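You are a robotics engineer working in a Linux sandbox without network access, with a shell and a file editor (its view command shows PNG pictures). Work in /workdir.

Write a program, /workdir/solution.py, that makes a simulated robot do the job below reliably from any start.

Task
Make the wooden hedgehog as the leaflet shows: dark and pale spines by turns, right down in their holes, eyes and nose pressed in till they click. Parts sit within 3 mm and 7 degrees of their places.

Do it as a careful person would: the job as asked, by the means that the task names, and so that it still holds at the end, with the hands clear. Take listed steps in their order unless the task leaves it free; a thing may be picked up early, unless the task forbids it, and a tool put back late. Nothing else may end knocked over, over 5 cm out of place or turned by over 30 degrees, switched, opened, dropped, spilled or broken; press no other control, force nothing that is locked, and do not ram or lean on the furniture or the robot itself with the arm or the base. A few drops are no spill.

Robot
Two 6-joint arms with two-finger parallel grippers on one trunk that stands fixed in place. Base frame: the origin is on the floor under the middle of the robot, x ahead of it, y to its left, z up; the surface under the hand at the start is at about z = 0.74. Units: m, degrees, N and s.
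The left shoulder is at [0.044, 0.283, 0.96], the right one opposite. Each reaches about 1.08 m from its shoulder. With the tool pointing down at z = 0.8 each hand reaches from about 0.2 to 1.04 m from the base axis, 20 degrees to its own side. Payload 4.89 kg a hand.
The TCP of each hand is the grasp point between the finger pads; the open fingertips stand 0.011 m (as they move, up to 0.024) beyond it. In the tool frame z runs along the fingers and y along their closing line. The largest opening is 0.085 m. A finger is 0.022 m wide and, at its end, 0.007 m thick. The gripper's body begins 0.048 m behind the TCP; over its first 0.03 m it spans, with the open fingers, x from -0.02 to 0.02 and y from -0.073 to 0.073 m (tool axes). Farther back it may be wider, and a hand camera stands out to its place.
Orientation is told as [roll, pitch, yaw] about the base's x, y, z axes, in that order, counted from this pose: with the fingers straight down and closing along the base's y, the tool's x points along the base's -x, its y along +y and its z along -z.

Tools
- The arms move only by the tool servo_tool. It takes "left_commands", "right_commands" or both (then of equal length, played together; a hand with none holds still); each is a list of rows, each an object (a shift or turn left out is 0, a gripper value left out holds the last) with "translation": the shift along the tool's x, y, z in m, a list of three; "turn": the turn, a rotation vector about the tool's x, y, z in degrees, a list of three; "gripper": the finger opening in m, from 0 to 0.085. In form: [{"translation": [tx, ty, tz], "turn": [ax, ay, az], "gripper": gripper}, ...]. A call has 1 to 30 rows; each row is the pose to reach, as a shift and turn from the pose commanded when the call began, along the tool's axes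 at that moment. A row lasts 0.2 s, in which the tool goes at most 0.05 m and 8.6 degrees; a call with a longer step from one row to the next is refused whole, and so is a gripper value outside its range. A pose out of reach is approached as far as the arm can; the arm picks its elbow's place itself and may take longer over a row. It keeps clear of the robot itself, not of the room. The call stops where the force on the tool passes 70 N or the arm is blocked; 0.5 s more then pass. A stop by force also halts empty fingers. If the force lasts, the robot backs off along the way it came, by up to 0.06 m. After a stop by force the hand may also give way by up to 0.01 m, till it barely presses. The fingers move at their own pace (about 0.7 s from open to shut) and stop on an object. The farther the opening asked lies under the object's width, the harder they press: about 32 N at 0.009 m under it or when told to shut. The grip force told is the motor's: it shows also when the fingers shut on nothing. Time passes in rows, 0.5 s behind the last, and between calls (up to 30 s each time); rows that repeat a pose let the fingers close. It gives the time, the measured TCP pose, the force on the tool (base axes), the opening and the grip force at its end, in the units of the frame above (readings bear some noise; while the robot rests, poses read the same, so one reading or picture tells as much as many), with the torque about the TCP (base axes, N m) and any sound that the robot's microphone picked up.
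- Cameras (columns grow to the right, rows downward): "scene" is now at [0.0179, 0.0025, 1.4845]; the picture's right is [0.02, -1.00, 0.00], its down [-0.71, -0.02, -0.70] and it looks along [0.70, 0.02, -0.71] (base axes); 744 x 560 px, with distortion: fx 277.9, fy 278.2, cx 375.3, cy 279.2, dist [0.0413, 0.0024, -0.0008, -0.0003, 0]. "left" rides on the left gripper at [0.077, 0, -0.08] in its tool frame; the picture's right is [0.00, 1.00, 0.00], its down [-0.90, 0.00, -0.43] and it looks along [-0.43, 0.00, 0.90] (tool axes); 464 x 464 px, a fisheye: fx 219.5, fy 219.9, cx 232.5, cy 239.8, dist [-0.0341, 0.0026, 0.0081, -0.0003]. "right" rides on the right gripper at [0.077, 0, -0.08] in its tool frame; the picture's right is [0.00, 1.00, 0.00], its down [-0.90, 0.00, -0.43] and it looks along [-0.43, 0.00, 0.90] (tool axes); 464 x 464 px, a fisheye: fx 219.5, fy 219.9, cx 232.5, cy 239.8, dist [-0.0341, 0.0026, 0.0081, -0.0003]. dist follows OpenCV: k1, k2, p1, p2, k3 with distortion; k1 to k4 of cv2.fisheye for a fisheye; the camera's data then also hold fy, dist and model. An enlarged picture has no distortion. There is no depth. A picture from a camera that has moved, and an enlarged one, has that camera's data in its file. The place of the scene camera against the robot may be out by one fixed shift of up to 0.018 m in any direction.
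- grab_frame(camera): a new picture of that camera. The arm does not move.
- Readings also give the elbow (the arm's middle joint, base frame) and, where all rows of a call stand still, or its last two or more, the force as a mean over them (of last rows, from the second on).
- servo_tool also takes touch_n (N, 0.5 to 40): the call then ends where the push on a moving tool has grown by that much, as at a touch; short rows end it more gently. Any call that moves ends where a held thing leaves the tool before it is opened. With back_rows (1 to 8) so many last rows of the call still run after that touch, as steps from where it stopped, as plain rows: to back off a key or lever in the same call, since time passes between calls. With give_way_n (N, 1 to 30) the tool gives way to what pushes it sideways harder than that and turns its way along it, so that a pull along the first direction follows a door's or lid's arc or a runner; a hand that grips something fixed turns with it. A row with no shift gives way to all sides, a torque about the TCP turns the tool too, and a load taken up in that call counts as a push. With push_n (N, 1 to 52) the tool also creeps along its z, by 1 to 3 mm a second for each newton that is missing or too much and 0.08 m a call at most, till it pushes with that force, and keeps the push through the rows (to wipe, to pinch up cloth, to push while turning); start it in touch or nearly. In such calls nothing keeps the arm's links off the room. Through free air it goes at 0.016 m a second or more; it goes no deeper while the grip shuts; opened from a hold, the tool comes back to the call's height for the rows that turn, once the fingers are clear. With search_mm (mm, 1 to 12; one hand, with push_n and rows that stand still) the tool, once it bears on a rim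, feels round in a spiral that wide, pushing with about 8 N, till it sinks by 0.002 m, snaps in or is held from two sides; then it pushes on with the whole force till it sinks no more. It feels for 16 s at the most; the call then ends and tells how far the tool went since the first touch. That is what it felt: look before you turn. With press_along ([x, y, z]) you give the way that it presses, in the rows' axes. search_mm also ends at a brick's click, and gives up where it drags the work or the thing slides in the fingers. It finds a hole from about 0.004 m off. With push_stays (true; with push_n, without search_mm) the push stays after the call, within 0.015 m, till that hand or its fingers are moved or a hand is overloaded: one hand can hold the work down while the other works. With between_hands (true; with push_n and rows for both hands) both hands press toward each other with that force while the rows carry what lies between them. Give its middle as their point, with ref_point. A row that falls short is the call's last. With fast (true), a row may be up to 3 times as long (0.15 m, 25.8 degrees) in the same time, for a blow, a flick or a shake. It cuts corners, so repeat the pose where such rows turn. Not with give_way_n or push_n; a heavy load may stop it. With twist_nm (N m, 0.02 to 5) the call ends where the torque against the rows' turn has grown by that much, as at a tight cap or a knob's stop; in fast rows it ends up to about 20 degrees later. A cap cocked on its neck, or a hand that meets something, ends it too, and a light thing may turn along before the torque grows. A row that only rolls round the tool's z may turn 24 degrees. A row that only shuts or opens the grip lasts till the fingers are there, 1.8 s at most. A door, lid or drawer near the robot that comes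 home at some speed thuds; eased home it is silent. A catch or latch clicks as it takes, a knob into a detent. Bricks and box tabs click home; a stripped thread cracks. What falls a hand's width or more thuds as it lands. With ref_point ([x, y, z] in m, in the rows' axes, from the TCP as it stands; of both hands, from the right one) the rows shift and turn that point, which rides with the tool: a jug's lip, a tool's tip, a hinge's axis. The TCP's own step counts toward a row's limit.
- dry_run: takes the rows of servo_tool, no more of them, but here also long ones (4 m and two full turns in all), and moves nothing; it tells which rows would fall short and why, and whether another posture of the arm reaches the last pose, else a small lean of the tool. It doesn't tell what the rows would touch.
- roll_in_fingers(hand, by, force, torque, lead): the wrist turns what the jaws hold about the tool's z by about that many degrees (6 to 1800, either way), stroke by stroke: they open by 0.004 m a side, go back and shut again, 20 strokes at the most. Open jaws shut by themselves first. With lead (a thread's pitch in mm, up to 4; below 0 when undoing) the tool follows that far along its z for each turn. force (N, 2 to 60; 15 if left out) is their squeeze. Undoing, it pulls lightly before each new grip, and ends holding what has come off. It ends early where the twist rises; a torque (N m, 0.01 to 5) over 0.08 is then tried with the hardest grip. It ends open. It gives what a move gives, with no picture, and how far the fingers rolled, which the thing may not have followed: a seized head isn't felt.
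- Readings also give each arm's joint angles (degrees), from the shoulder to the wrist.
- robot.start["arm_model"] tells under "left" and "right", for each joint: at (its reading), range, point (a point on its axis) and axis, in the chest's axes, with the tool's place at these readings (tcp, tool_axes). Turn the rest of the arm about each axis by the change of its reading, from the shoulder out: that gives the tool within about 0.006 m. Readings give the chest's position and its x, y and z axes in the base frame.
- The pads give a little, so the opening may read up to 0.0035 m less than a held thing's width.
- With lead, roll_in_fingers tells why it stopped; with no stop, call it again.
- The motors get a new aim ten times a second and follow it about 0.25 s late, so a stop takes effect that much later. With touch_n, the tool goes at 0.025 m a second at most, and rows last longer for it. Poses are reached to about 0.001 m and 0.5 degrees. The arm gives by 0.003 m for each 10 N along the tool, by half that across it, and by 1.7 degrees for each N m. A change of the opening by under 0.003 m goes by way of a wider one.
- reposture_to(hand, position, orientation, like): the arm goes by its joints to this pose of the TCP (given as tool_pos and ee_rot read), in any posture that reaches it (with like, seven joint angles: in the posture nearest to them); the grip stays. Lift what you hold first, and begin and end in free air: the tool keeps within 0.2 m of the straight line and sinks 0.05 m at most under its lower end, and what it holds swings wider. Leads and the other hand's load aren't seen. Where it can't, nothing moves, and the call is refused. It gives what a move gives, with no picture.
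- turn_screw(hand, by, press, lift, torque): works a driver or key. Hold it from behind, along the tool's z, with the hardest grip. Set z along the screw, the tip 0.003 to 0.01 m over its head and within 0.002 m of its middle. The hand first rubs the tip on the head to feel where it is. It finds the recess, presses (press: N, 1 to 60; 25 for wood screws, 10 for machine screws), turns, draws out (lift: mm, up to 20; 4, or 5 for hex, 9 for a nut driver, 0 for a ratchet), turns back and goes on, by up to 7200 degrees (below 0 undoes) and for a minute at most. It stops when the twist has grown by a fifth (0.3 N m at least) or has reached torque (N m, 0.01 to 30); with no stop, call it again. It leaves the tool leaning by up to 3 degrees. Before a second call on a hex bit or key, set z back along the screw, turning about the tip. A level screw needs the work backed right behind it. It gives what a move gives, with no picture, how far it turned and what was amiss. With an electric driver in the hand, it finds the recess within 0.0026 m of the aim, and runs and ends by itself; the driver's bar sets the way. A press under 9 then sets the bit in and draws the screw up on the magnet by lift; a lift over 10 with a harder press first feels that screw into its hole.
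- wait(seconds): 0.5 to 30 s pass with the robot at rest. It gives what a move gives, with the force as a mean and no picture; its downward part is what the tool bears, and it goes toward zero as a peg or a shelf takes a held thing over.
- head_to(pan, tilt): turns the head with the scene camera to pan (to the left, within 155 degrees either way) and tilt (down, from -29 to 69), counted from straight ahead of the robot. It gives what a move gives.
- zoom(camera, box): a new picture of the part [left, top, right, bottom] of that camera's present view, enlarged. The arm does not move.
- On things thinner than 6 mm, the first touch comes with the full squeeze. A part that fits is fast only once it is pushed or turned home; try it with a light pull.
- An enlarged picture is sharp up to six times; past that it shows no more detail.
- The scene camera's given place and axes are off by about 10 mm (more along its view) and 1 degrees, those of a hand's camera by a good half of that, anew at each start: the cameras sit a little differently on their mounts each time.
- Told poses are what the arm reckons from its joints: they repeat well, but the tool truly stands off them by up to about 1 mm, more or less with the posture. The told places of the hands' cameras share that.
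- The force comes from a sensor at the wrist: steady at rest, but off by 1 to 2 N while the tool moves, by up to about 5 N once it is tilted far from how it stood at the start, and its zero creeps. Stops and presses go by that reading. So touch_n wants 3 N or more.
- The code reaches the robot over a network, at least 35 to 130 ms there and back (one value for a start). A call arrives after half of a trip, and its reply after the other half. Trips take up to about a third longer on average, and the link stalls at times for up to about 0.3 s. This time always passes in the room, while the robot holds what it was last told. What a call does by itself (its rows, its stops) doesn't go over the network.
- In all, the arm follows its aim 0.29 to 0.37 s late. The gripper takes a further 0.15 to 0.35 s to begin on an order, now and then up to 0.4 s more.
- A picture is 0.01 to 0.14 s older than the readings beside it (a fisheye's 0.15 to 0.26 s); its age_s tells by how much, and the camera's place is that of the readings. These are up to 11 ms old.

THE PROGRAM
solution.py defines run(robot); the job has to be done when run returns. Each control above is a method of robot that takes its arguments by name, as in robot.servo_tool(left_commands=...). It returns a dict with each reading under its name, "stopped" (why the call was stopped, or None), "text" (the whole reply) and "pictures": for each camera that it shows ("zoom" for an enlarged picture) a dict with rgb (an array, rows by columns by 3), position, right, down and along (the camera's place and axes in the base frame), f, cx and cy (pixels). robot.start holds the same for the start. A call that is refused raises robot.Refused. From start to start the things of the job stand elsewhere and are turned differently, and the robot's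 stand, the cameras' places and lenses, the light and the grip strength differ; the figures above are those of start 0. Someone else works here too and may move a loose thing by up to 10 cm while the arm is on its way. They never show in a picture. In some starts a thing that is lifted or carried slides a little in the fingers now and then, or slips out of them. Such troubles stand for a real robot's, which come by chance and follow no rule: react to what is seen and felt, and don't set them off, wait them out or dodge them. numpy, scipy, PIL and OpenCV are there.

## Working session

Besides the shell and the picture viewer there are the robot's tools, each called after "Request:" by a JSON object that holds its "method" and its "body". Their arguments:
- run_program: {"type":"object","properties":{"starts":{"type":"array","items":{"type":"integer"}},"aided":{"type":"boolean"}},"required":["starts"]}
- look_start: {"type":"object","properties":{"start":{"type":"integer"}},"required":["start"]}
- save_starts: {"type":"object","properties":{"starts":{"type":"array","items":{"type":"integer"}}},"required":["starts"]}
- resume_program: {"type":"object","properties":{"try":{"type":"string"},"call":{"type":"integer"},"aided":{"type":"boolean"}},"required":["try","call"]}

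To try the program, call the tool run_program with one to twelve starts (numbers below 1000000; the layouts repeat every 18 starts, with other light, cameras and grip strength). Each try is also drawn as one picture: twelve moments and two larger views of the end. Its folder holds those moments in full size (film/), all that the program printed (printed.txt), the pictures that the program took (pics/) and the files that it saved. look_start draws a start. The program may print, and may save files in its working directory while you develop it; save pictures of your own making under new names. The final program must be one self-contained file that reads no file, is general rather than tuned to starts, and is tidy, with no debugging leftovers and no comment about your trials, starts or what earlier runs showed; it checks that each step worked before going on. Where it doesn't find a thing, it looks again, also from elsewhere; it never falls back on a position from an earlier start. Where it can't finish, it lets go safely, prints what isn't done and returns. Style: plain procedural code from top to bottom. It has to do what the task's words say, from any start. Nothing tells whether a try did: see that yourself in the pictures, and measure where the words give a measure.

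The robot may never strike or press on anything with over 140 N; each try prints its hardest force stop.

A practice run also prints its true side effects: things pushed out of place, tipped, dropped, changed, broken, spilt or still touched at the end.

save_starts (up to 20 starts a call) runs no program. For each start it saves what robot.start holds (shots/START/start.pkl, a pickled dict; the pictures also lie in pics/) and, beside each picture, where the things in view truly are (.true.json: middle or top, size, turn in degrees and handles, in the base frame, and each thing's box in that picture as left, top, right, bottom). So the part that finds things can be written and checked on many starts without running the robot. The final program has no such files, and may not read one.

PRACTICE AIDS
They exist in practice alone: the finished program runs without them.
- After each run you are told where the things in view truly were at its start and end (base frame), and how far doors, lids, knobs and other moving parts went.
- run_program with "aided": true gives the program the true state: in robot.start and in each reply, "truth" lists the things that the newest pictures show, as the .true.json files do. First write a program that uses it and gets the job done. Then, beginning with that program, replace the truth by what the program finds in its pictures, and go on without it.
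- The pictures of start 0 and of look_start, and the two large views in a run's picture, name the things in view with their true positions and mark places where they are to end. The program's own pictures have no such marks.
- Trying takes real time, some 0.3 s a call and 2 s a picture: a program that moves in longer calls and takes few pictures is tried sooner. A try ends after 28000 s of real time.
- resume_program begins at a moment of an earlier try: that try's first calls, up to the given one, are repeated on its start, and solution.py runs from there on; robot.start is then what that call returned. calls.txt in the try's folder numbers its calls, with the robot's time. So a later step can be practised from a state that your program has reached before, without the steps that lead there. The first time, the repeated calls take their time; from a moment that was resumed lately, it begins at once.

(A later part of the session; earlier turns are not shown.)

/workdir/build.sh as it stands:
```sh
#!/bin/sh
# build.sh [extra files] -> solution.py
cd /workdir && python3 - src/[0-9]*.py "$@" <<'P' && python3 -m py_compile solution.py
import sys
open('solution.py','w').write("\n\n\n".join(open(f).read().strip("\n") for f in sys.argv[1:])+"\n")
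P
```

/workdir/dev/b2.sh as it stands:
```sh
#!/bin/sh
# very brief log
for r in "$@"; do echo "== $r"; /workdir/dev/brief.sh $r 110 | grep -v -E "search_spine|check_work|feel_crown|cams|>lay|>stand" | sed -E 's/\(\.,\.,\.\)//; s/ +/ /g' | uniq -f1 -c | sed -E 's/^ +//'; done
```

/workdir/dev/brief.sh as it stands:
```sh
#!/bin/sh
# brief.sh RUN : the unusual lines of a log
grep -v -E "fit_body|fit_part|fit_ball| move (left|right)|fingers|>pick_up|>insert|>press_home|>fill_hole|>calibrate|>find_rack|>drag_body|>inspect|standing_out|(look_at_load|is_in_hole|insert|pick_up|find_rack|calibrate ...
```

Request:
{"method": "run_program", "body": {"starts": [117,122,111,110,112,113,120,123,124,134,139,143], "aided": true}}

```text
start 117: the program ran to its end; ended at 745 s after 403 calls; force stops 0; side effects: none; picture: runs/024_start117/film.png
truly, at the start (base frame, m): hedgehog body middle [0.772, -0.041, 0.77], turned -79.0 degrees; walnut spine middle [0.74, 0.145, 0.782], turned -90.0 degrees; maple spine middle [0.74, -0.225, 0.782], turned -90.0 degrees; walnut spine middle [0.74, 0.105, 0.782], turned -90.0 degrees; maple spine middle [0.74, -0.265, 0.782], turned -90.0 degrees; walnut spine middle [0.782, 0.145, 0.782], turned -90.0 degrees; maple spine middle [0.782, -0.225, 0.782], turned -90.0 degrees; walnut spine middle [0.782, 0.105, 0.782], turned -90.0 degrees; maple spine middle [0.782, -0.265, 0.782], turned -90.0 degrees; walnut spine middle [0.824, 0.145, 0.782], turned -90.0 degrees; maple spine middle [0.824, -0.225, 0.782], turned -90.0 degrees; walnut spine middle [0.824, 0.105, 0.782], turned -90.0 degrees; maple spine middle [0.824, -0.265, 0.782], turned -90.0 degrees; glass eye middle [0.667, 0.0, 0.75], turned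 -164.0 degrees; glass nose middle [0.673, -0.307, 0.752], turned -103.0 degrees; bog oak bowl middle [0.692, -0.364, 0.78], turned -94.0 degrees
truly, at the end (base frame, m): hedgehog body middle [0.733, -0.05, 0.77], turned 147.0 degrees; walnut spine middle [0.755, -0.029, 0.813], turned -58.0 degrees; maple spine middle [0.697, -0.067, 0.815], turned -101.0 degrees; walnut spine middle [0.724, -0.078, 0.813], turned -85.0 degrees; maple spine middle [0.741, -0.054, 0.819], turned -116.0 degrees; walnut spine middle [0.716, -0.038, 0.823], turned -71.0 degrees; maple spine middle [0.69, -0.022, 0.819], turned -133.0 degrees; walnut spine middle [0.675, -0.05, 0.812], turned -68.0 degrees; maple spine middle [0.734, -0.01, 0.815], turned 171.0 degrees; walnut spine middle [0.71, 0.004, 0.812], turned -127.0 degrees; maple spine middle [0.687, 0.012, 0.802], turned 0.0 degrees; walnut spine middle [0.669, -0.009, 0.807], turned -109.0 degrees; maple spine middle [0.657, -0.032, 0.802], turned -111.0 degrees; glass eye middle [0.773, -0.06, 0.777], turned 107.0 degrees; glass eye middle [0.759, -0.081, 0.777], turned 111.0 degrees; glass nose middle [0.791, -0.087, 0.769], turned -23.0 degrees
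The hedgehog is built.
END filled 15 views 143 robot 745s real 987s

start 122: the program ran to its end; ended at 560 s after 337 calls; force stops 0; side effects: none; picture: runs/024_start122/film.png
truly, at the start (base frame, m): hedgehog body middle [0.718, 0.004, 0.77], turned 132.0 degrees; walnut spine middle [0.74, 0.195, 0.782], turned -90.0 degrees; maple spine middle [0.74, -0.175, 0.782], turned -90.0 degrees; walnut spine middle [0.74, 0.155, 0.782], turned -90.0 degrees; maple spine middle [0.74, -0.215, 0.782], turned -90.0 degrees; walnut spine middle [0.782, 0.195, 0.782], turned -90.0 degrees; maple spine middle [0.782, -0.175, 0.782], turned -90.0 degrees; walnut spine middle [0.782, 0.155, 0.782], turned -90.0 degrees; maple spine middle [0.782, -0.215, 0.782], turned -90.0 degrees; walnut spine middle [0.824, 0.195, 0.782], turned -90.0 degrees; maple spine middle [0.824, -0.175, 0.782], turned -90.0 degrees; walnut spine middle [0.824, 0.155, 0.782], turned -90.0 degrees; maple spine middle [0.824, -0.215, 0.782], turned -90.0 degrees; glass eye middle [0.663, 0.243, 0.75], turned 83.0 degrees; glass eye middle [0.636, 0.159, 0.75], turned -168.0 degrees; glass nose middle [0.665, -0.266, 0.752], turned 61.0 degrees
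truly, at the end (base frame, m): hedgehog body middle [0.718, 0.004, 0.77], turned 132.0 degrees; walnut spine middle [0.701, -0.022, 0.813], turned -4.0 degrees; maple spine middle [0.678, -0.003, 0.815], turned -121.0 degrees; walnut spine middle [0.745, 0.018, 0.813], turned -61.0 degrees; maple spine middle [0.724, -0.003, 0.819], turned -121.0 degrees; walnut spine middle [0.704, 0.02, 0.823], turned -81.0 degrees; maple spine middle [0.684, 0.042, 0.819], turned -143.0 degrees; walnut spine middle [0.662, 0.019, 0.812], turned -83.0 degrees; maple spine middle [0.73, 0.042, 0.815], turned -37.0 degrees; walnut spine middle [0.71, 0.062, 0.812], turned -137.0 degrees; maple spine middle [0.69, 0.076, 0.802], turned -17.0 degrees; walnut spine middle [0.668, 0.061, 0.807], turned -125.0 degrees; maple spine middle [0.65, 0.041, 0.802], turned -127.0 degrees; glass eye middle [0.753, -0.017, 0.777], turned 119.0 degrees; glass eye middle [0.734, -0.033, 0.777], turned 131.0 degrees; glass nose middle [0.764, -0.047, 0.769], turned -56.0 degrees
The hedgehog is built.
END filled 15 views 132 robot 560s real 770s

start 111: the program ran to its end; ended at 796 s after 424 calls; force stops 0; side effects: none; picture: runs/024_start111/film.png
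truly, at the start (base frame, m): hedgehog body middle [0.773, -0.095, 0.77], turned 3.0 degrees; walnut spine middle [0.74, 0.145, 0.782], turned -90.0 degrees; maple spine middle [0.74, -0.225, 0.782], turned -90.0 degrees; walnut spine middle [0.74, 0.105, 0.782], turned -90.0 degrees; maple spine middle [0.74, -0.265, 0.782], turned -90.0 degrees; walnut spine middle [0.782, 0.145, 0.782], turned -90.0 degrees; maple spine middle [0.782, -0.225, 0.782], turned -90.0 degrees; walnut spine middle [0.782, 0.105, 0.782], turned -90.0 degrees; maple spine middle [0.782, -0.265, 0.782], turned -90.0 degrees; walnut spine middle [0.824, 0.145, 0.782], turned -90.0 degrees; maple spine middle [0.824, -0.225, 0.782], turned -90.0 degrees; walnut spine middle [0.824, 0.105, 0.782], turned -90.0 degrees; maple spine middle [0.824, -0.265, 0.782], turned -90.0 degrees; glass eye middle [0.65, 0.121, 0.75], turned -132.0 degrees; glass eye middle [0.694, 0.062, 0.75], turned 99.0 degrees; glass nose middle [0.661, -0.134, 0.752], turned -74.0 degrees
truly, at the end (base frame, m): hedgehog body middle [0.706, -0.063, 0.77], turned 144.0 degrees; walnut spine middle [0.729, -0.043, 0.813], turned -52.0 degrees; maple spine middle [0.668, -0.078, 0.815], turned -104.0 degrees; walnut spine middle [0.695, -0.091, 0.813], turned -80.0 degrees; maple spine middle [0.713, -0.068, 0.819], turned -117.0 degrees; walnut spine middle [0.688, -0.05, 0.823], turned -75.0 degrees; maple spine middle [0.664, -0.033, 0.819], turned -129.0 degrees; walnut spine middle [0.647, -0.061, 0.812], turned -70.0 degrees; maple spine middle [0.708, -0.023, 0.815], turned 167.0 degrees; walnut spine middle [0.685, -0.008, 0.812], turned -129.0 degrees; maple spine middle [0.662, 0.001, 0.802], turned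 -1.0 degrees; walnut spine middle [0.644, -0.018, 0.807], turned -113.0 degrees; maple spine middle [0.631, -0.042, 0.802], turned -115.0 degrees; glass eye middle [0.73, -0.095, 0.777], turned -3.0 degrees; glass eye middle [0.744, -0.075, 0.777], turned -155.0 degrees; glass nose middle [0.761, -0.103, 0.769], turned 41.0 degrees
The hedgehog is built.
END filled 15 views 150 robot 796s real 1027s

start 110: the program ran to its end; ended at 659 s after 384 calls; force stops 0; side effects: none; picture: runs/024_start110/film.png
truly, at the start (base frame, m): hedgehog body middle [0.721, -0.044, 0.77], turned 66.0 degrees; walnut spine middle [0.74, 0.145, 0.782], turned -90.0 degrees; maple spine middle [0.74, -0.225, 0.782], turned -90.0 degrees; walnut spine middle [0.74, 0.105, 0.782], turned -90.0 degrees; maple spine middle [0.74, -0.265, 0.782], turned -90.0 degrees; walnut spine middle [0.782, 0.145, 0.782], turned -90.0 degrees; maple spine middle [0.782, -0.225, 0.782], turned -90.0 degrees; walnut spine middle [0.782, 0.105, 0.782], turned -90.0 degrees; maple spine middle [0.782, -0.265, 0.782], turned -90.0 degrees; walnut spine middle [0.824, 0.145, 0.782], turned -90.0 degrees; maple spine middle [0.824, -0.225, 0.782], turned -90.0 degrees; walnut spine middle [0.824, 0.105, 0.782], turned -90.0 degrees; maple spine middle [0.824, -0.265, 0.782], turned -90.0 degrees; glass eye middle [0.654, 0.209, 0.75], turned -105.0 degrees; glass eye middle [0.646, 0.087, 0.75], turned -21.0 degrees; glass nose middle [0.617, -0.168, 0.752], turned 43.0 degrees
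truly, at the end (base frame, m): hedgehog body middle [0.743, -0.004, 0.77], turned 167.0 degrees; walnut spine middle [0.757, 0.023, 0.813], turned -153.0 degrees; maple spine middle [0.714, -0.032, 0.815], turned -83.0 degrees; walnut spine middle [0.743, -0.034, 0.813], turned -75.0 degrees; maple spine middle [0.752, -0.006, 0.819], turned -118.0 degrees; walnut spine middle [0.722, 0.001, 0.823], turned -55.0 degrees; maple spine middle [0.693, 0.008, 0.819], turned -118.0 degrees; walnut spine middle [0.688, -0.024, 0.812], turned -83.0 degrees; maple spine middle [0.73, 0.035, 0.815], turned -150.0 degrees; walnut spine middle [0.703, 0.039, 0.812], turned -109.0 degrees; maple spine middle [0.678, 0.039, 0.802], turned -155.0 degrees; walnut spine middle [0.669, 0.013, 0.807], turned -89.0 degrees; maple spine middle [0.666, -0.013, 0.802], turned -94.0 degrees; glass eye middle [0.778, -0.025, 0.777], turned 54.0 degrees; glass eye middle [0.783, -0.001, 0.777], turned 3.0 degrees; glass nose middle [0.81, -0.02, 0.769], turned -175.0 degrees
The hedgehog is built.
END filled 15 views 144 robot 659s real 892s

start 112: the program ran to its end; ended at 550 s after 339 calls; force stops 0; side effects: none; picture: runs/024_start112/film.png
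truly, at the start (base frame, m): hedgehog body middle [0.722, 0.009, 0.77], turned 173.0 degrees; walnut spine middle [0.74, 0.195, 0.782], turned -90.0 degrees; maple spine middle [0.74, -0.175, 0.782], turned -90.0 degrees; walnut spine middle [0.74, 0.155, 0.782], turned -90.0 degrees; maple spine middle [0.74, -0.215, 0.782], turned -90.0 degrees; walnut spine middle [0.782, 0.195, 0.782], turned -90.0 degrees; maple spine middle [0.782, -0.175, 0.782], turned -90.0 degrees; walnut spine middle [0.782, 0.155, 0.782], turned -90.0 degrees; maple spine middle [0.782, -0.215, 0.782], turned -90.0 degrees; walnut spine middle [0.824, 0.195, 0.782], turned -90.0 degrees; maple spine middle [0.824, -0.175, 0.782], turned -90.0 degrees; walnut spine middle [0.824, 0.155, 0.782], turned -90.0 degrees; maple spine middle [0.824, -0.215, 0.782], turned -90.0 degrees; glass nose middle [0.647, -0.138, 0.752], turned 144.0 degrees; bog oak bowl middle [0.692, -0.314, 0.78], turned -94.0 degrees; olive bowl middle [0.697, -0.384, 0.78], turned -98.0 degrees
truly, at the end (base frame, m): hedgehog body middle [0.722, 0.009, 0.77], turned 173.0 degrees; walnut spine middle [0.726, -0.022, 0.813], turned -115.0 degrees; maple spine middle [0.697, -0.023, 0.815], turned -75.0 degrees; walnut spine middle [0.733, 0.037, 0.813], turned -152.0 degrees; maple spine middle [0.731, 0.008, 0.819], turned -117.0 degrees; walnut spine middle [0.701, 0.011, 0.823], turned -51.0 degrees; maple spine middle [0.671, 0.015, 0.819], turned -116.0 degrees; walnut spine middle [0.67, -0.017, 0.812], turned -37.0 degrees; maple spine middle [0.705, 0.046, 0.815], turned -173.0 degrees; walnut spine middle [0.678, 0.047, 0.812], turned -103.0 degrees; maple spine middle [0.653, 0.044, 0.802], turned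 -156.0 degrees; walnut spine middle [0.647, 0.018, 0.807], turned -83.0 degrees; maple spine middle [0.646, -0.008, 0.802], turned -90.0 degrees; glass eye middle [0.759, -0.009, 0.777], turned -142.0 degrees; glass eye middle [0.762, 0.016, 0.777], turned -170.0 degrees; glass nose middle [0.79, 0.0, 0.769], turned 143.0 degrees
The hedgehog is built.
END filled 15 views 134 robot 550s real 760s

start 113: the program ran to its end; ended at 750 s after 399 calls; force stops 0; side effects: none; picture: runs/024_start113/film.png
truly, at the start (base frame, m): hedgehog body middle [0.757, 0.055, 0.77], turned 88.0 degrees; walnut spine middle [0.79, 0.245, 0.782], turned -90.0 degrees; maple spine middle [0.79, -0.125, 0.782], turned -90.0 degrees; walnut spine middle [0.79, 0.205, 0.782], turned -90.0 degrees; maple spine middle [0.79, -0.165, 0.782], turned -90.0 degrees; walnut spine middle [0.832, 0.245, 0.782], turned -90.0 degrees; maple spine middle [0.832, -0.125, 0.782], turned -90.0 degrees; walnut spine middle [0.832, 0.205, 0.782], turned -90.0 degrees; maple spine middle [0.832, -0.165, 0.782], turned -90.0 degrees; walnut spine middle [0.874, 0.245, 0.782], turned -90.0 degrees; maple spine middle [0.874, -0.125, 0.782], turned -90.0 degrees; walnut spine middle [0.874, 0.205, 0.782], turned -90.0 degrees; maple spine middle [0.874, -0.165, 0.782], turned -90.0 degrees; glass eye middle [0.713, 0.305, 0.75], turned 170.0 degrees; glass nose middle [0.697, -0.127, 0.752], turned -97.0 degrees; bog oak bowl middle [0.742, -0.264, 0.78], turned -94.0 degrees
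truly, at the end (base frame, m): hedgehog body middle [0.734, 0.078, 0.77], turned -119.0 degrees; walnut spine middle [0.763, 0.07, 0.813], turned -91.0 degrees; maple spine middle [0.754, 0.043, 0.815], turned -16.0 degrees; walnut spine middle [0.712, 0.099, 0.813], turned -104.0 degrees; maple spine middle [0.739, 0.086, 0.819], turned -76.0 degrees; walnut spine middle [0.724, 0.059, 0.823], turned 5.0 degrees; maple spine middle [0.709, 0.033, 0.819], turned -58.0 degrees; walnut spine middle [0.739, 0.019, 0.812], turned -160.0 degrees; maple spine middle [0.694, 0.076, 0.815], turned -105.0 degrees; walnut spine middle [0.682, 0.051, 0.812], turned -35.0 degrees; maple spine middle [0.675, 0.027, 0.802], turned -88.0 degrees; walnut spine middle [0.697, 0.012, 0.807], turned -19.0 degrees; maple spine middle [0.722, 0.001, 0.802], turned -17.0 degrees; glass eye middle [0.764, 0.105, 0.777], turned 41.0 degrees; glass eye middle [0.742, 0.118, 0.777], turned -95.0 degrees; glass nose middle [0.768, 0.138, 0.769], turned 130.0 degrees
The hedgehog is built.
END filled 15 views 143 robot 750s real 988s

start 120: the program ran to its end; ended at 782 s after 441 calls; force stops 0; side effects: none; picture: runs/024_start120/film.png
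truly, at the start (base frame, m): hedgehog body middle [0.744, 0.011, 0.77], turned 6.0 degrees; walnut spine middle [0.74, 0.195, 0.782], turned -90.0 degrees; maple spine middle [0.74, -0.175, 0.782], turned -90.0 degrees; walnut spine middle [0.74, 0.155, 0.782], turned -90.0 degrees; maple spine middle [0.74, -0.215, 0.782], turned -90.0 degrees; walnut spine middle [0.782, 0.195, 0.782], turned -90.0 degrees; maple spine middle [0.782, -0.175, 0.782], turned -90.0 degrees; walnut spine middle [0.782, 0.155, 0.782], turned -90.0 degrees; maple spine middle [0.782, -0.215, 0.782], turned -90.0 degrees; walnut spine middle [0.824, 0.195, 0.782], turned -90.0 degrees; maple spine middle [0.824, -0.175, 0.782], turned -90.0 degrees; walnut spine middle [0.824, 0.155, 0.782], turned -90.0 degrees; maple spine middle [0.824, -0.215, 0.782], turned -90.0 degrees; glass eye middle [0.601, 0.194, 0.75], turned 54.0 degrees; glass eye middle [0.646, 0.172, 0.75], turned -153.0 degrees; glass nose middle [0.716, -0.085, 0.752], turned -150.0 degrees
truly, at the end (base frame, m): hedgehog body middle [0.743, 0.004, 0.77], turned 154.0 degrees; walnut spine middle [0.737, -0.026, 0.813], turned -133.0 degrees; maple spine middle [0.709, -0.018, 0.815], turned -90.0 degrees; walnut spine middle [0.762, 0.027, 0.813], turned -29.0 degrees; maple spine middle [0.75, 0.0, 0.819], turned -118.0 degrees; walnut spine middle [0.724, 0.013, 0.823], turned -67.0 degrees; maple spine middle [0.739, 0.043, 0.815], turned -118.0 degrees; walnut spine middle [0.685, -0.004, 0.812], turned -62.0 degrees; maple spine middle [0.697, 0.026, 0.819], turned -126.0 degrees; walnut spine middle [0.713, 0.054, 0.812], turned -118.0 degrees; maple spine middle [0.689, 0.06, 0.802], turned -173.0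 degrees; walnut spine middle [0.675, 0.037, 0.807], turned -103.0 degrees; maple spine middle [0.666, 0.012, 0.802], turned -104.0 degrees; glass eye middle [0.772, -0.024, 0.777], turned 101.0 degrees; glass eye middle [0.783, -0.002, 0.777], turned 54.0 degrees; glass nose middle [0.804, -0.026, 0.769], turned -10.0 degrees
The hedgehog is built.
END filled 15 views 159 robot 781s real 1039s

start 123: the program ran to its end; ended at 693 s after 388 calls; force stops 0; side effects: none; picture: runs/024_start123/film.png
truly, at the start (base frame, m): hedgehog body middle [0.741, 0.053, 0.77], turned 26.0 degrees; walnut spine middle [0.74, 0.195, 0.782], turned -90.0 degrees; maple spine middle [0.74, -0.175, 0.782], turned -90.0 degrees; walnut spine middle [0.74, 0.155, 0.782], turned -90.0 degrees; maple spine middle [0.74, -0.215, 0.782], turned -90.0 degrees; walnut spine middle [0.782, 0.195, 0.782], turned -90.0 degrees; maple spine middle [0.782, -0.175, 0.782], turned -90.0 degrees; walnut spine middle [0.782, 0.155, 0.782], turned -90.0 degrees; maple spine middle [0.782, -0.215, 0.782], turned -90.0 degrees; walnut spine middle [0.824, 0.195, 0.782], turned -90.0 degrees; maple spine middle [0.824, -0.175, 0.782], turned -90.0 degrees; walnut spine middle [0.824, 0.155, 0.782], turned -90.0 degrees; maple spine middle [0.824, -0.215, 0.782], turned -90.0 degrees; glass eye middle [0.651, 0.207, 0.75], turned -42.0 degrees; glass eye middle [0.606, 0.224, 0.75], turned -41.0 degrees; glass nose middle [0.63, -0.237, 0.752], turned 164.0 degrees
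truly, at the end (base frame, m): hedgehog body middle [0.725, 0.043, 0.77], turned 166.0 degrees; walnut spine middle [0.726, 0.013, 0.813], turned -129.0 degrees; maple spine middle [0.697, 0.014, 0.815], turned -84.0 degrees; walnut spine middle [0.739, 0.07, 0.813], turned -159.0 degrees; maple spine middle [0.734, 0.041, 0.819], turned -121.0 degrees; walnut spine middle [0.705, 0.048, 0.823], turned -55.0 degrees; maple spine middle [0.713, 0.081, 0.815], turned -110.0 degrees; walnut spine middle [0.67, 0.023, 0.812], turned -47.0 degrees; maple spine middle [0.676, 0.055, 0.819], turned -114.0 degrees; walnut spine middle [0.686, 0.086, 0.812], turned -109.0 degrees; maple spine middle [0.661, 0.086, 0.802], turned -162.0 degrees; walnut spine middle [0.652, 0.06, 0.807], turned -88.0 degrees; maple spine middle [0.648, 0.034, 0.802], turned -93.0 degrees; glass eye middle [0.766, 0.046, 0.777], turned 173.0 degrees; glass eye middle [0.76, 0.022, 0.777], turned 120.0 degrees; glass nose middle [0.792, 0.027, 0.769], turned -36.0 degrees
The hedgehog is built.
END filled 15 views 143 robot 693s real 910s

start 124: the program ran to its end; ended at 761 s after 417 calls; force stops 0; side effects: none; picture: runs/024_start124/film.png
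truly, at the start (base frame, m): hedgehog body middle [0.791, 0.066, 0.77], turned 13.0 degrees; walnut spine middle [0.79, 0.195, 0.782], turned -90.0 degrees; maple spine middle [0.79, -0.175, 0.782], turned -90.0 degrees; walnut spine middle [0.79, 0.155, 0.782], turned -90.0 degrees; maple spine middle [0.79, -0.215, 0.782], turned -90.0 degrees; walnut spine middle [0.832, 0.195, 0.782], turned -90.0 degrees; maple spine middle [0.832, -0.175, 0.782], turned -90.0 degrees; walnut spine middle [0.832, 0.155, 0.782], turned -90.0 degrees; maple spine middle [0.832, -0.215, 0.782], turned -90.0 degrees; walnut spine middle [0.874, 0.195, 0.782], turned -90.0 degrees; maple spine middle [0.874, -0.175, 0.782], turned -90.0 degrees; walnut spine middle [0.874, 0.155, 0.782], turned -90.0 degrees; maple spine middle [0.874, -0.215, 0.782], turned -90.0 degrees; glass eye middle [0.735, 0.257, 0.75], turned -175.0 degrees; glass eye middle [0.659, 0.126, 0.75], turned -159.0 degrees; glass nose middle [0.716, -0.128, 0.752], turned -175.0 degrees
truly, at the end (base frame, m): hedgehog body middle [0.739, 0.043, 0.77], turned 174.0 degrees; walnut spine middle [0.743, 0.013, 0.813], turned -120.0 degrees; maple spine middle [0.714, 0.011, 0.815], turned -77.0 degrees; walnut spine middle [0.749, 0.072, 0.813], turned -141.0 degrees; maple spine middle [0.748, 0.042, 0.819], turned -113.0 degrees; walnut spine middle [0.717, 0.045, 0.823], turned -46.0 degrees; maple spine middle [0.688, 0.048, 0.819], turned -114.0 degrees; walnut spine middle [0.687, 0.016, 0.812], turned -40.0 degrees; maple spine middle [0.721, 0.08, 0.815], turned -142.0 degrees; walnut spine middle [0.693, 0.08, 0.812], turned -102.0 degrees; maple spine middle [0.669, 0.077, 0.802], turned -154.0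 degrees; walnut spine middle [0.663, 0.051, 0.807], turned -82.0 degrees; maple spine middle [0.663, 0.024, 0.802], turned -88.0 degrees; glass eye middle [0.778, 0.052, 0.777], turned 44.0 degrees; glass eye middle [0.776, 0.027, 0.777], turned 10.0 degrees; glass nose middle [0.807, 0.036, 0.769], turned 14.0 degrees
The hedgehog is built.
END filled 15 views 150 robot 761s real 1016s

start 134: the program ran to its end; ended at 863 s after 462 calls; force stops 0; side effects: none; picture: runs/024_start134/film.png
truly, at the start (base frame, m): hedgehog body middle [0.835, -0.015, 0.77], turned -84.0 degrees; walnut spine middle [0.79, 0.195, 0.782], turned -90.0 degrees; maple spine middle [0.79, -0.175, 0.782], turned -90.0 degrees; walnut spine middle [0.79, 0.155, 0.782], turned -90.0 degrees; maple spine middle [0.79, -0.215, 0.782], turned -90.0 degrees; walnut spine middle [0.832, 0.195, 0.782], turned -90.0 degrees; maple spine middle [0.832, -0.175, 0.782], turned -90.0 degrees; walnut spine middle [0.832, 0.155, 0.782], turned -90.0 degrees; maple spine middle [0.832, -0.215, 0.782], turned -90.0 degrees; walnut spine middle [0.874, 0.195, 0.782], turned -90.0 degrees; maple spine middle [0.874, -0.175, 0.782], turned -90.0 degrees; walnut spine middle [0.874, 0.155, 0.782], turned -90.0 degrees; maple spine middle [0.874, -0.215, 0.782], turned -90.0 degrees; glass eye middle [0.748, 0.274, 0.744], turned -8.0 degrees; glass eye middle [0.676, 0.226, 0.75], turned 23.0 degrees; glass nose middle [0.665, -0.134, 0.752], turned -143.0 degrees
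truly, at the end (base frame, m): hedgehog body middle [0.744, 0.001, 0.77], turned 158.0 degrees; walnut spine middle [0.74, -0.03, 0.813], turned -131.0 degrees; maple spine middle [0.712, -0.023, 0.815], turned -91.0 degrees; walnut spine middle [0.762, 0.025, 0.813], turned -33.0 degrees; maple spine middle [0.753, -0.003, 0.819], turned -123.0 degrees; walnut spine middle [0.725, 0.009, 0.823], turned -61.0 degrees; maple spine middle [0.697, 0.02, 0.819], turned -98.0 degrees; walnut spine middle [0.687, -0.011, 0.812], turned -56.0 degrees; maple spine middle [0.738, 0.04, 0.815], turned -156.0 degrees; walnut spine middle [0.712, 0.049, 0.812], turned -110.0 degrees; maple spine middle [0.687, 0.053, 0.802], turned -169.0 degrees; walnut spine middle [0.674, 0.029, 0.807], turned -99.0 degrees; maple spine middle [0.667, 0.004, 0.802], turned -109.0 degrees; glass eye middle [0.785, -0.003, 0.777], turned -97.0 degrees; glass eye middle [0.775, -0.026, 0.777], turned 170.0 degrees; glass nose middle [0.808, -0.026, 0.769], turned 21.0 degrees
The hedgehog is built.
END filled 15 views 160 robot 863s real 1145s

start 139: the program ran to its end; ended at 910 s after 472 calls; force stops 0; side effects: none; picture: runs/024_start139/film.png
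truly, at the start (base frame, m): hedgehog body middle [0.831, -0.107, 0.77], turned -111.0 degrees; walnut spine middle [0.79, 0.145, 0.782], turned -90.0 degrees; maple spine middle [0.79, -0.225, 0.782], turned -90.0 degrees; walnut spine middle [0.79, 0.105, 0.782], turned -90.0 degrees; maple spine middle [0.79, -0.265, 0.782], turned -90.0 degrees; walnut spine middle [0.832, 0.145, 0.782], turned -90.0 degrees; maple spine middle [0.832, -0.225, 0.782], turned -90.0 degrees; walnut spine middle [0.832, 0.105, 0.782], turned -90.0 degrees; maple spine middle [0.832, -0.265, 0.782], turned -90.0 degrees; walnut spine middle [0.874, 0.145, 0.782], turned -90.0 degrees; maple spine middle [0.874, -0.225, 0.782], turned -90.0 degrees; walnut spine middle [0.874, 0.105, 0.782], turned -90.0 degrees; maple spine middle [0.874, -0.265, 0.782], turned -90.0 degrees; glass eye middle [0.656, 0.141, 0.75], turned -144.0 degrees; glass eye middle [0.76, 0.223, 0.744], turned -143.0 degrees; glass nose middle [0.7, -0.174, 0.752], turned -127.0 degrees
truly, at the end (base frame, m): hedgehog body middle [0.749, -0.034, 0.77], turned 145.0 degrees; walnut spine middle [0.773, -0.014, 0.813], turned -81.0 degrees; maple spine middle [0.712, -0.05, 0.815], turned -108.0 degrees; walnut spine middle [0.738, -0.062, 0.813], turned -70.0 degrees; maple spine middle [0.756, -0.039, 0.819], turned -119.0 degrees; walnut spine middle [0.732, -0.021, 0.823], turned -76.0 degrees; maple spine middle [0.707, -0.004, 0.819], turned -136.0 degrees; walnut spine middle [0.691, -0.032, 0.812], turned -70.0 degrees; maple spine middle [0.752, 0.007, 0.815], turned -26.0 degrees; walnut spine middle [0.728, 0.021, 0.812], turned -124.0 degrees; maple spine middle [0.705, 0.03, 0.802], turned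 -3.0 degrees; walnut spine middle [0.687, 0.01, 0.807], turned -112.0 degrees; maple spine middle [0.674, -0.013, 0.802], turned -112.0 degrees; glass eye middle [0.788, -0.046, 0.777], turned 50.0 degrees; glass eye middle [0.773, -0.066, 0.777], turned -118.0 degrees; glass nose middle [0.805, -0.073, 0.769], turned -163.0 degrees
The hedgehog is built.
END filled 15 views 162 robot 910s real 1234s

start 143: the program ran to its end; ended at 795 s after 440 calls; force stops 0; side effects: none; picture: runs/024_start143/film.png
truly, at the start (base frame, m): hedgehog body middle [0.802, -0.078, 0.77], turned -156.0 degrees; walnut spine middle [0.79, 0.145, 0.782], turned -90.0 degrees; maple spine middle [0.79, -0.225, 0.782], turned -90.0 degrees; walnut spine middle [0.79, 0.105, 0.782], turned -90.0 degrees; maple spine middle [0.79, -0.265, 0.782], turned -90.0 degrees; walnut spine middle [0.832, 0.145, 0.782], turned -90.0 degrees; maple spine middle [0.832, -0.225, 0.782], turned -90.0 degrees; walnut spine middle [0.832, 0.105, 0.782], turned -90.0 degrees; maple spine middle [0.832, -0.265, 0.782], turned -90.0 degrees; walnut spine middle [0.874, 0.145, 0.782], turned -90.0 degrees; maple spine middle [0.874, -0.225, 0.782], turned -90.0 degrees; walnut spine middle [0.874, 0.105, 0.782], turned -90.0 degrees; maple spine middle [0.874, -0.265, 0.782], turned -90.0 degrees; glass eye middle [0.667, 0.145, 0.75], turned 33.0 degrees; glass eye middle [0.706, 0.105, 0.745], turned 176.0 degrees; glass nose middle [0.712, -0.243, 0.752], turned 91.0 degrees
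truly, at the end (base frame, m): hedgehog body middle [0.733, -0.021, 0.77], turned 149.0 degrees; walnut spine middle [0.724, -0.05, 0.813], turned -44.0 degrees; maple spine middle [0.698, -0.039, 0.815], turned -101.0 degrees; walnut spine middle [0.754, 0.001, 0.813], turned -38.0 degrees; maple spine middle [0.741, -0.025, 0.819], turned -121.0 degrees; walnut spine middle [0.715, -0.01, 0.823], turned -70.0 degrees; maple spine middle [0.689, 0.006, 0.819], turned -131.0 degrees; walnut spine middle [0.675, -0.024, 0.812], turned -66.0 degrees; maple spine middle [0.732, 0.02, 0.815], turned -18.0 degrees; walnut spine middle [0.707, 0.032, 0.812], turned -120.0 degrees; maple spine middle [0.684, 0.039, 0.802], turned 4.0 degrees; walnut spine middle [0.668, 0.018, 0.807], turned -106.0 degrees; maple spine middle [0.657, -0.006, 0.802], turned -107.0 degrees; glass eye middle [0.773, -0.029, 0.777], turned 10.0 degrees; glass eye middle [0.76, -0.051, 0.777], turned -11.0 degrees; glass nose middle [0.792, -0.055, 0.769], turned -86.0 degrees
The hedgehog is built.
END filled 15 views 154 robot 795s real 1078s
```

```bash
cd /workdir && ./build.sh && python3 dev/lint.py; wc -l solution.py; ls runs | tail -15; python3 /tmp/lf.py
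```

```text
no doc begin
no doc run
Counter({'body': 45, 'held': 24, 'filled': 15, 'parts': 12, 'racks': 12, 'origin': 11, 'reading': 8, 'camera': 8, 'not_home': 8, 'clicks': 6, 'last_seen': 6, 'robot': 5, 'aim': 5, 'setbacks': 4, 'calibrated': 4, 'given_up': 4, 'mat_from': 3, 'mat_to': 3, 'clutter': 3, 'foreign': 3, 'chance': 2})
2000 lines
1999 solution.py
023_start121
023_start122
023_start125
024_start110
024_start111
024_start112
024_start113
024_start117
024_start120
024_start122
024_start123
024_start124
024_start134
024_start139
024_start143
```

```bash
cd /workdir && dev/b2.sh $(ls runs | grep ^024) | cut -c1-220 | head -150
```

```text
== 024_start110
1  90 inspect_bead -> nose[617.2 -168.4 17.0][0.0 0.0]
1  102 inspect_bead -> eye[654.2 209.8 14.0][0.0 0.0]
1  107 inspect_bead -> eye[646.2 87.9 14.0][0.0 0.0]
1  209 plan_drag () -> (left,left,left,left,left,left,left,left)
1  238 plan_drag () -> (back,back,back,back,back,back,back)
== 024_start111
1  91 inspect_bead -> nose[660.5 -133.0 17.0][0.0 0.0]
1  102 inspect_bead -> eye[693.8 61.0 14.0][0.0 0.0]
1  107 inspect_bead -> eye[649.9 120.2 14.0][0.0 0.0]
1  217 plan_drag () -> (ahead,ahead,ahead,ahead,ahead,ahead,ahead,right)
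1  251 plan_drag () -> (right,right,right,right,right,right,right,right)
1  284 plan_drag () -> (ahead,ahead,right,right,right,right,right,right)
1  310 plan_drag () -> (right,right,right,right,right,right,right,right)
1  339 plan_drag () -> (back,back,back,back,back,back,back,back)
1  359 plan_drag () -> (right,right,back,back,back,back)
1  378 plan_drag () -> (back,back,back,back)
== 024_start112
1  88 inspect_bead -> nose[645.1 -138.3 17.0][0.0 0.0]
1  99 inspect_bead -> eye[615.2 242.0 14.0][0.0 0.0]
1  104 inspect_bead -> eye[649.1 146.9 14.0][0.0 0.0]
== 024_start113
1  90 inspect_bead -> nose[698.0 -126.0 17.0][0.0 0.0]
1  102 inspect_bead -> eye[712.6 304.9 14.0][0.0 0.0]
1  107 inspect_bead -> eye[758.4 303.9 14.0][0.0 0.0]
1  209 plan_drag () -> (ahead,ahead,ahead,left,left,left,left,left)
1  237 plan_drag () -> (ahead,ahead,left,left,left,left,left,left)
1  266 plan_drag () -> (left,left,left,left,left,left,left,left)
1  308 plan_drag () -> (back,back,back,back,back,back,right,right)
1  333 plan_drag () -> (left,left,left,left,left,back,back)
== 024_start117
1  88 inspect_bead -> nose[673.1 -307.9 17.0][0.0 0.0]
1  100 inspect_bead -> eye[696.5 145.1 25.2][0.0 0.0]
1  112 inspect_bead -> eye[666.2 -0.8 14.0][0.0 0.0]
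1  221 plan_drag () -> (left,left,left,left,ahead,ahead,ahead,ahead)
1  249 plan_drag () -> (ahead,ahead,ahead,ahead,ahead,left,left,left)
2  274 plan_drag () -> (left,left,left,left,left,left,left,left)
1  332 plan_drag () -> (back,back,back,back,back,back)
== 024_start120
1  88 inspect_bead -> nose[715.5 -84.2 17.0][0.0 0.0]
1  100 inspect_bead -> eye[646.4 171.3 14.0][0.0 0.0]
1  105 inspect_bead -> eye[601.5 193.5 14.0][0.0 0.0]
1  109 pick_up -> False
1  121 inspect_bead -> eye[651.3 106.9 6.0][-44.1 43.4]
1  153 stand_up -> True
1  255 plan_drag () -> (ahead,ahead,ahead,ahead,ahead,left,left,left)
1  276 plan_drag () -> (left,left,left,left,left,left,left,left)
1  307 plan_drag () -> (ahead,left,left,left,left,left,back,back)
1  326 plan_drag () -> (left,left,left,left,left,back,back,back)
1  347 plan_drag () -> (back,back,back,back,back,back,back)
== 024_start122
1  88 inspect_bead -> nose[664.3 -266.3 17.0][0.0 0.0]
1  99 inspect_bead -> eye[636.0 159.5 14.0][0.0 0.0]
1  104 inspect_bead -> eye[663.2 243.4 14.0][0.0 0.0]
== 024_start123
1  89 inspect_bead -> nose[630.9 -236.3 17.0][0.0 0.0]
1  101 inspect_bead -> eye[605.3 224.3 14.0][0.0 0.0]
1  106 inspect_bead -> eye[650.3 207.1 14.0][0.0 0.0]
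1  204 plan_drag () -> (ahead,ahead,ahead,ahead,ahead,ahead,left,left)
1  225 plan_drag () -> (left,left,left,left,left,left,left,left)
1  255 plan_drag () -> (left,left,left,left,back,back,back,back)
1  279 plan_drag () -> (back,back,back,back,back)
== 024_start124
1  92 inspect_bead -> nose[715.4 -127.8 17.0][0.0 0.0]
1  104 inspect_bead -> eye[659.8 126.2 14.0][0.0 0.0]
1  109 inspect_bead -> eye[736.0 257.0 14.0][0.0 0.0]
1  207 plan_drag () -> (left,left,left,left,left,left,left,left)
1  243 plan_drag () -> (back,back,back,back,left,left,left,left)
1  273 plan_drag () -> (left,left,left,left,left,left,back,back)
1  306 plan_drag () -> (back,back,back,back,back,back)
1  328 plan_drag () -> (back,back)
== 024_start134
1  88 inspect_bead -> nose[664.7 -132.3 17.0][0.0 0.0]
1  100 inspect_bead -> eye[675.3 225.5 14.0][0.0 0.0]
1  104 inspect_bead -> eye[747.2 269.3 6.0][-4.4 -77.1]
1  127 lay_down -> True
1  137 inspect_bead -> eye[730.0 10.0 6.0][-43.3 -44.1]
1  164 stand_up -> True
1  254 plan_drag () -> (left,left,left,left,ahead,ahead,ahead,ahead)
1  282 plan_drag () -> (left,left,ahead,ahead,ahead,ahead,ahead,ahead)
1  315 plan_drag () -> (ahead,ahead,ahead,ahead,ahead,ahead,right,right)
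1  342 plan_drag () -> (right,right,right,right,right,right,right,right)
1  385 plan_drag () -> (ahead,right,right,right,right,right,right,right)
1  412 plan_drag () -> (right,right,right,right,right,right,right,right)
1  450 plan_drag () -> (back,back,back,back,back,back,back,back)
1  472 plan_drag () -> (back,back,back,back,back)
== 024_start139
1  80 inspect_bead -> nose[699.6 -174.4 17.0][0.0 0.0]
1  91 inspect_bead -> eye[656.5 141.0 14.0][0.0 0.0]
1  96 inspect_bead -> eye[760.3 218.5 6.0][-0.1 -77.9]
1  119 lay_down -> True
1  130 inspect_bead -> eye[690.2 59.3 6.0][-2.6 -77.6]
1  157 stand_up -> True
1  266 plan_drag () -> (left,left,left,left,ahead,ahead,ahead,ahead)
1  297 plan_drag () -> (ahead,ahead,ahead,ahead,ahead,ahead,ahead,ahead)
1  335 plan_drag () -> (right,right,right,right,right,right,right,right)
2  372 plan_drag () -> (back,back,right,right,right,right,right,right)
1  425 plan_drag () -> (right,right,right,right,right,right,right,back)
1  459 plan_drag () -> (back,back,back,back,back,back,left,left)
1  486 plan_drag () -> (back,back,left,left,left,back,back)
1  509 plan_drag () -> (left,left,left,back,back)
== 024_start143
1  87 inspect_bead -> nose[712.1 -243.6 17.0][0.0 0.0]
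1  98 inspect_bead -> eye[667.4 145.2 14.0][0.0 0.0]
1  103 inspect_bead -> eye[706.1 109.4 6.0][-7.4 75.7]
1  124 lay_down -> True
1  133 inspect_bead -> eye[728.9 20.3 6.0][-43.0 44.5]
1  165 stand_up -> True
1  265 plan_drag () -> (ahead,ahead,right,right,right,right,right,right)
1  290 plan_drag () -> (right,right,right,right,right,right,right,back)
1  321 plan_drag () -> (back,back,back,back,back,back,back,back)
1  349 plan_drag () -> (back,back,back,back,back,left,left,back)
1  376 plan_drag () -> (left,left,back,back,back)
1  399 plan_drag () -> (back,back,back)
```

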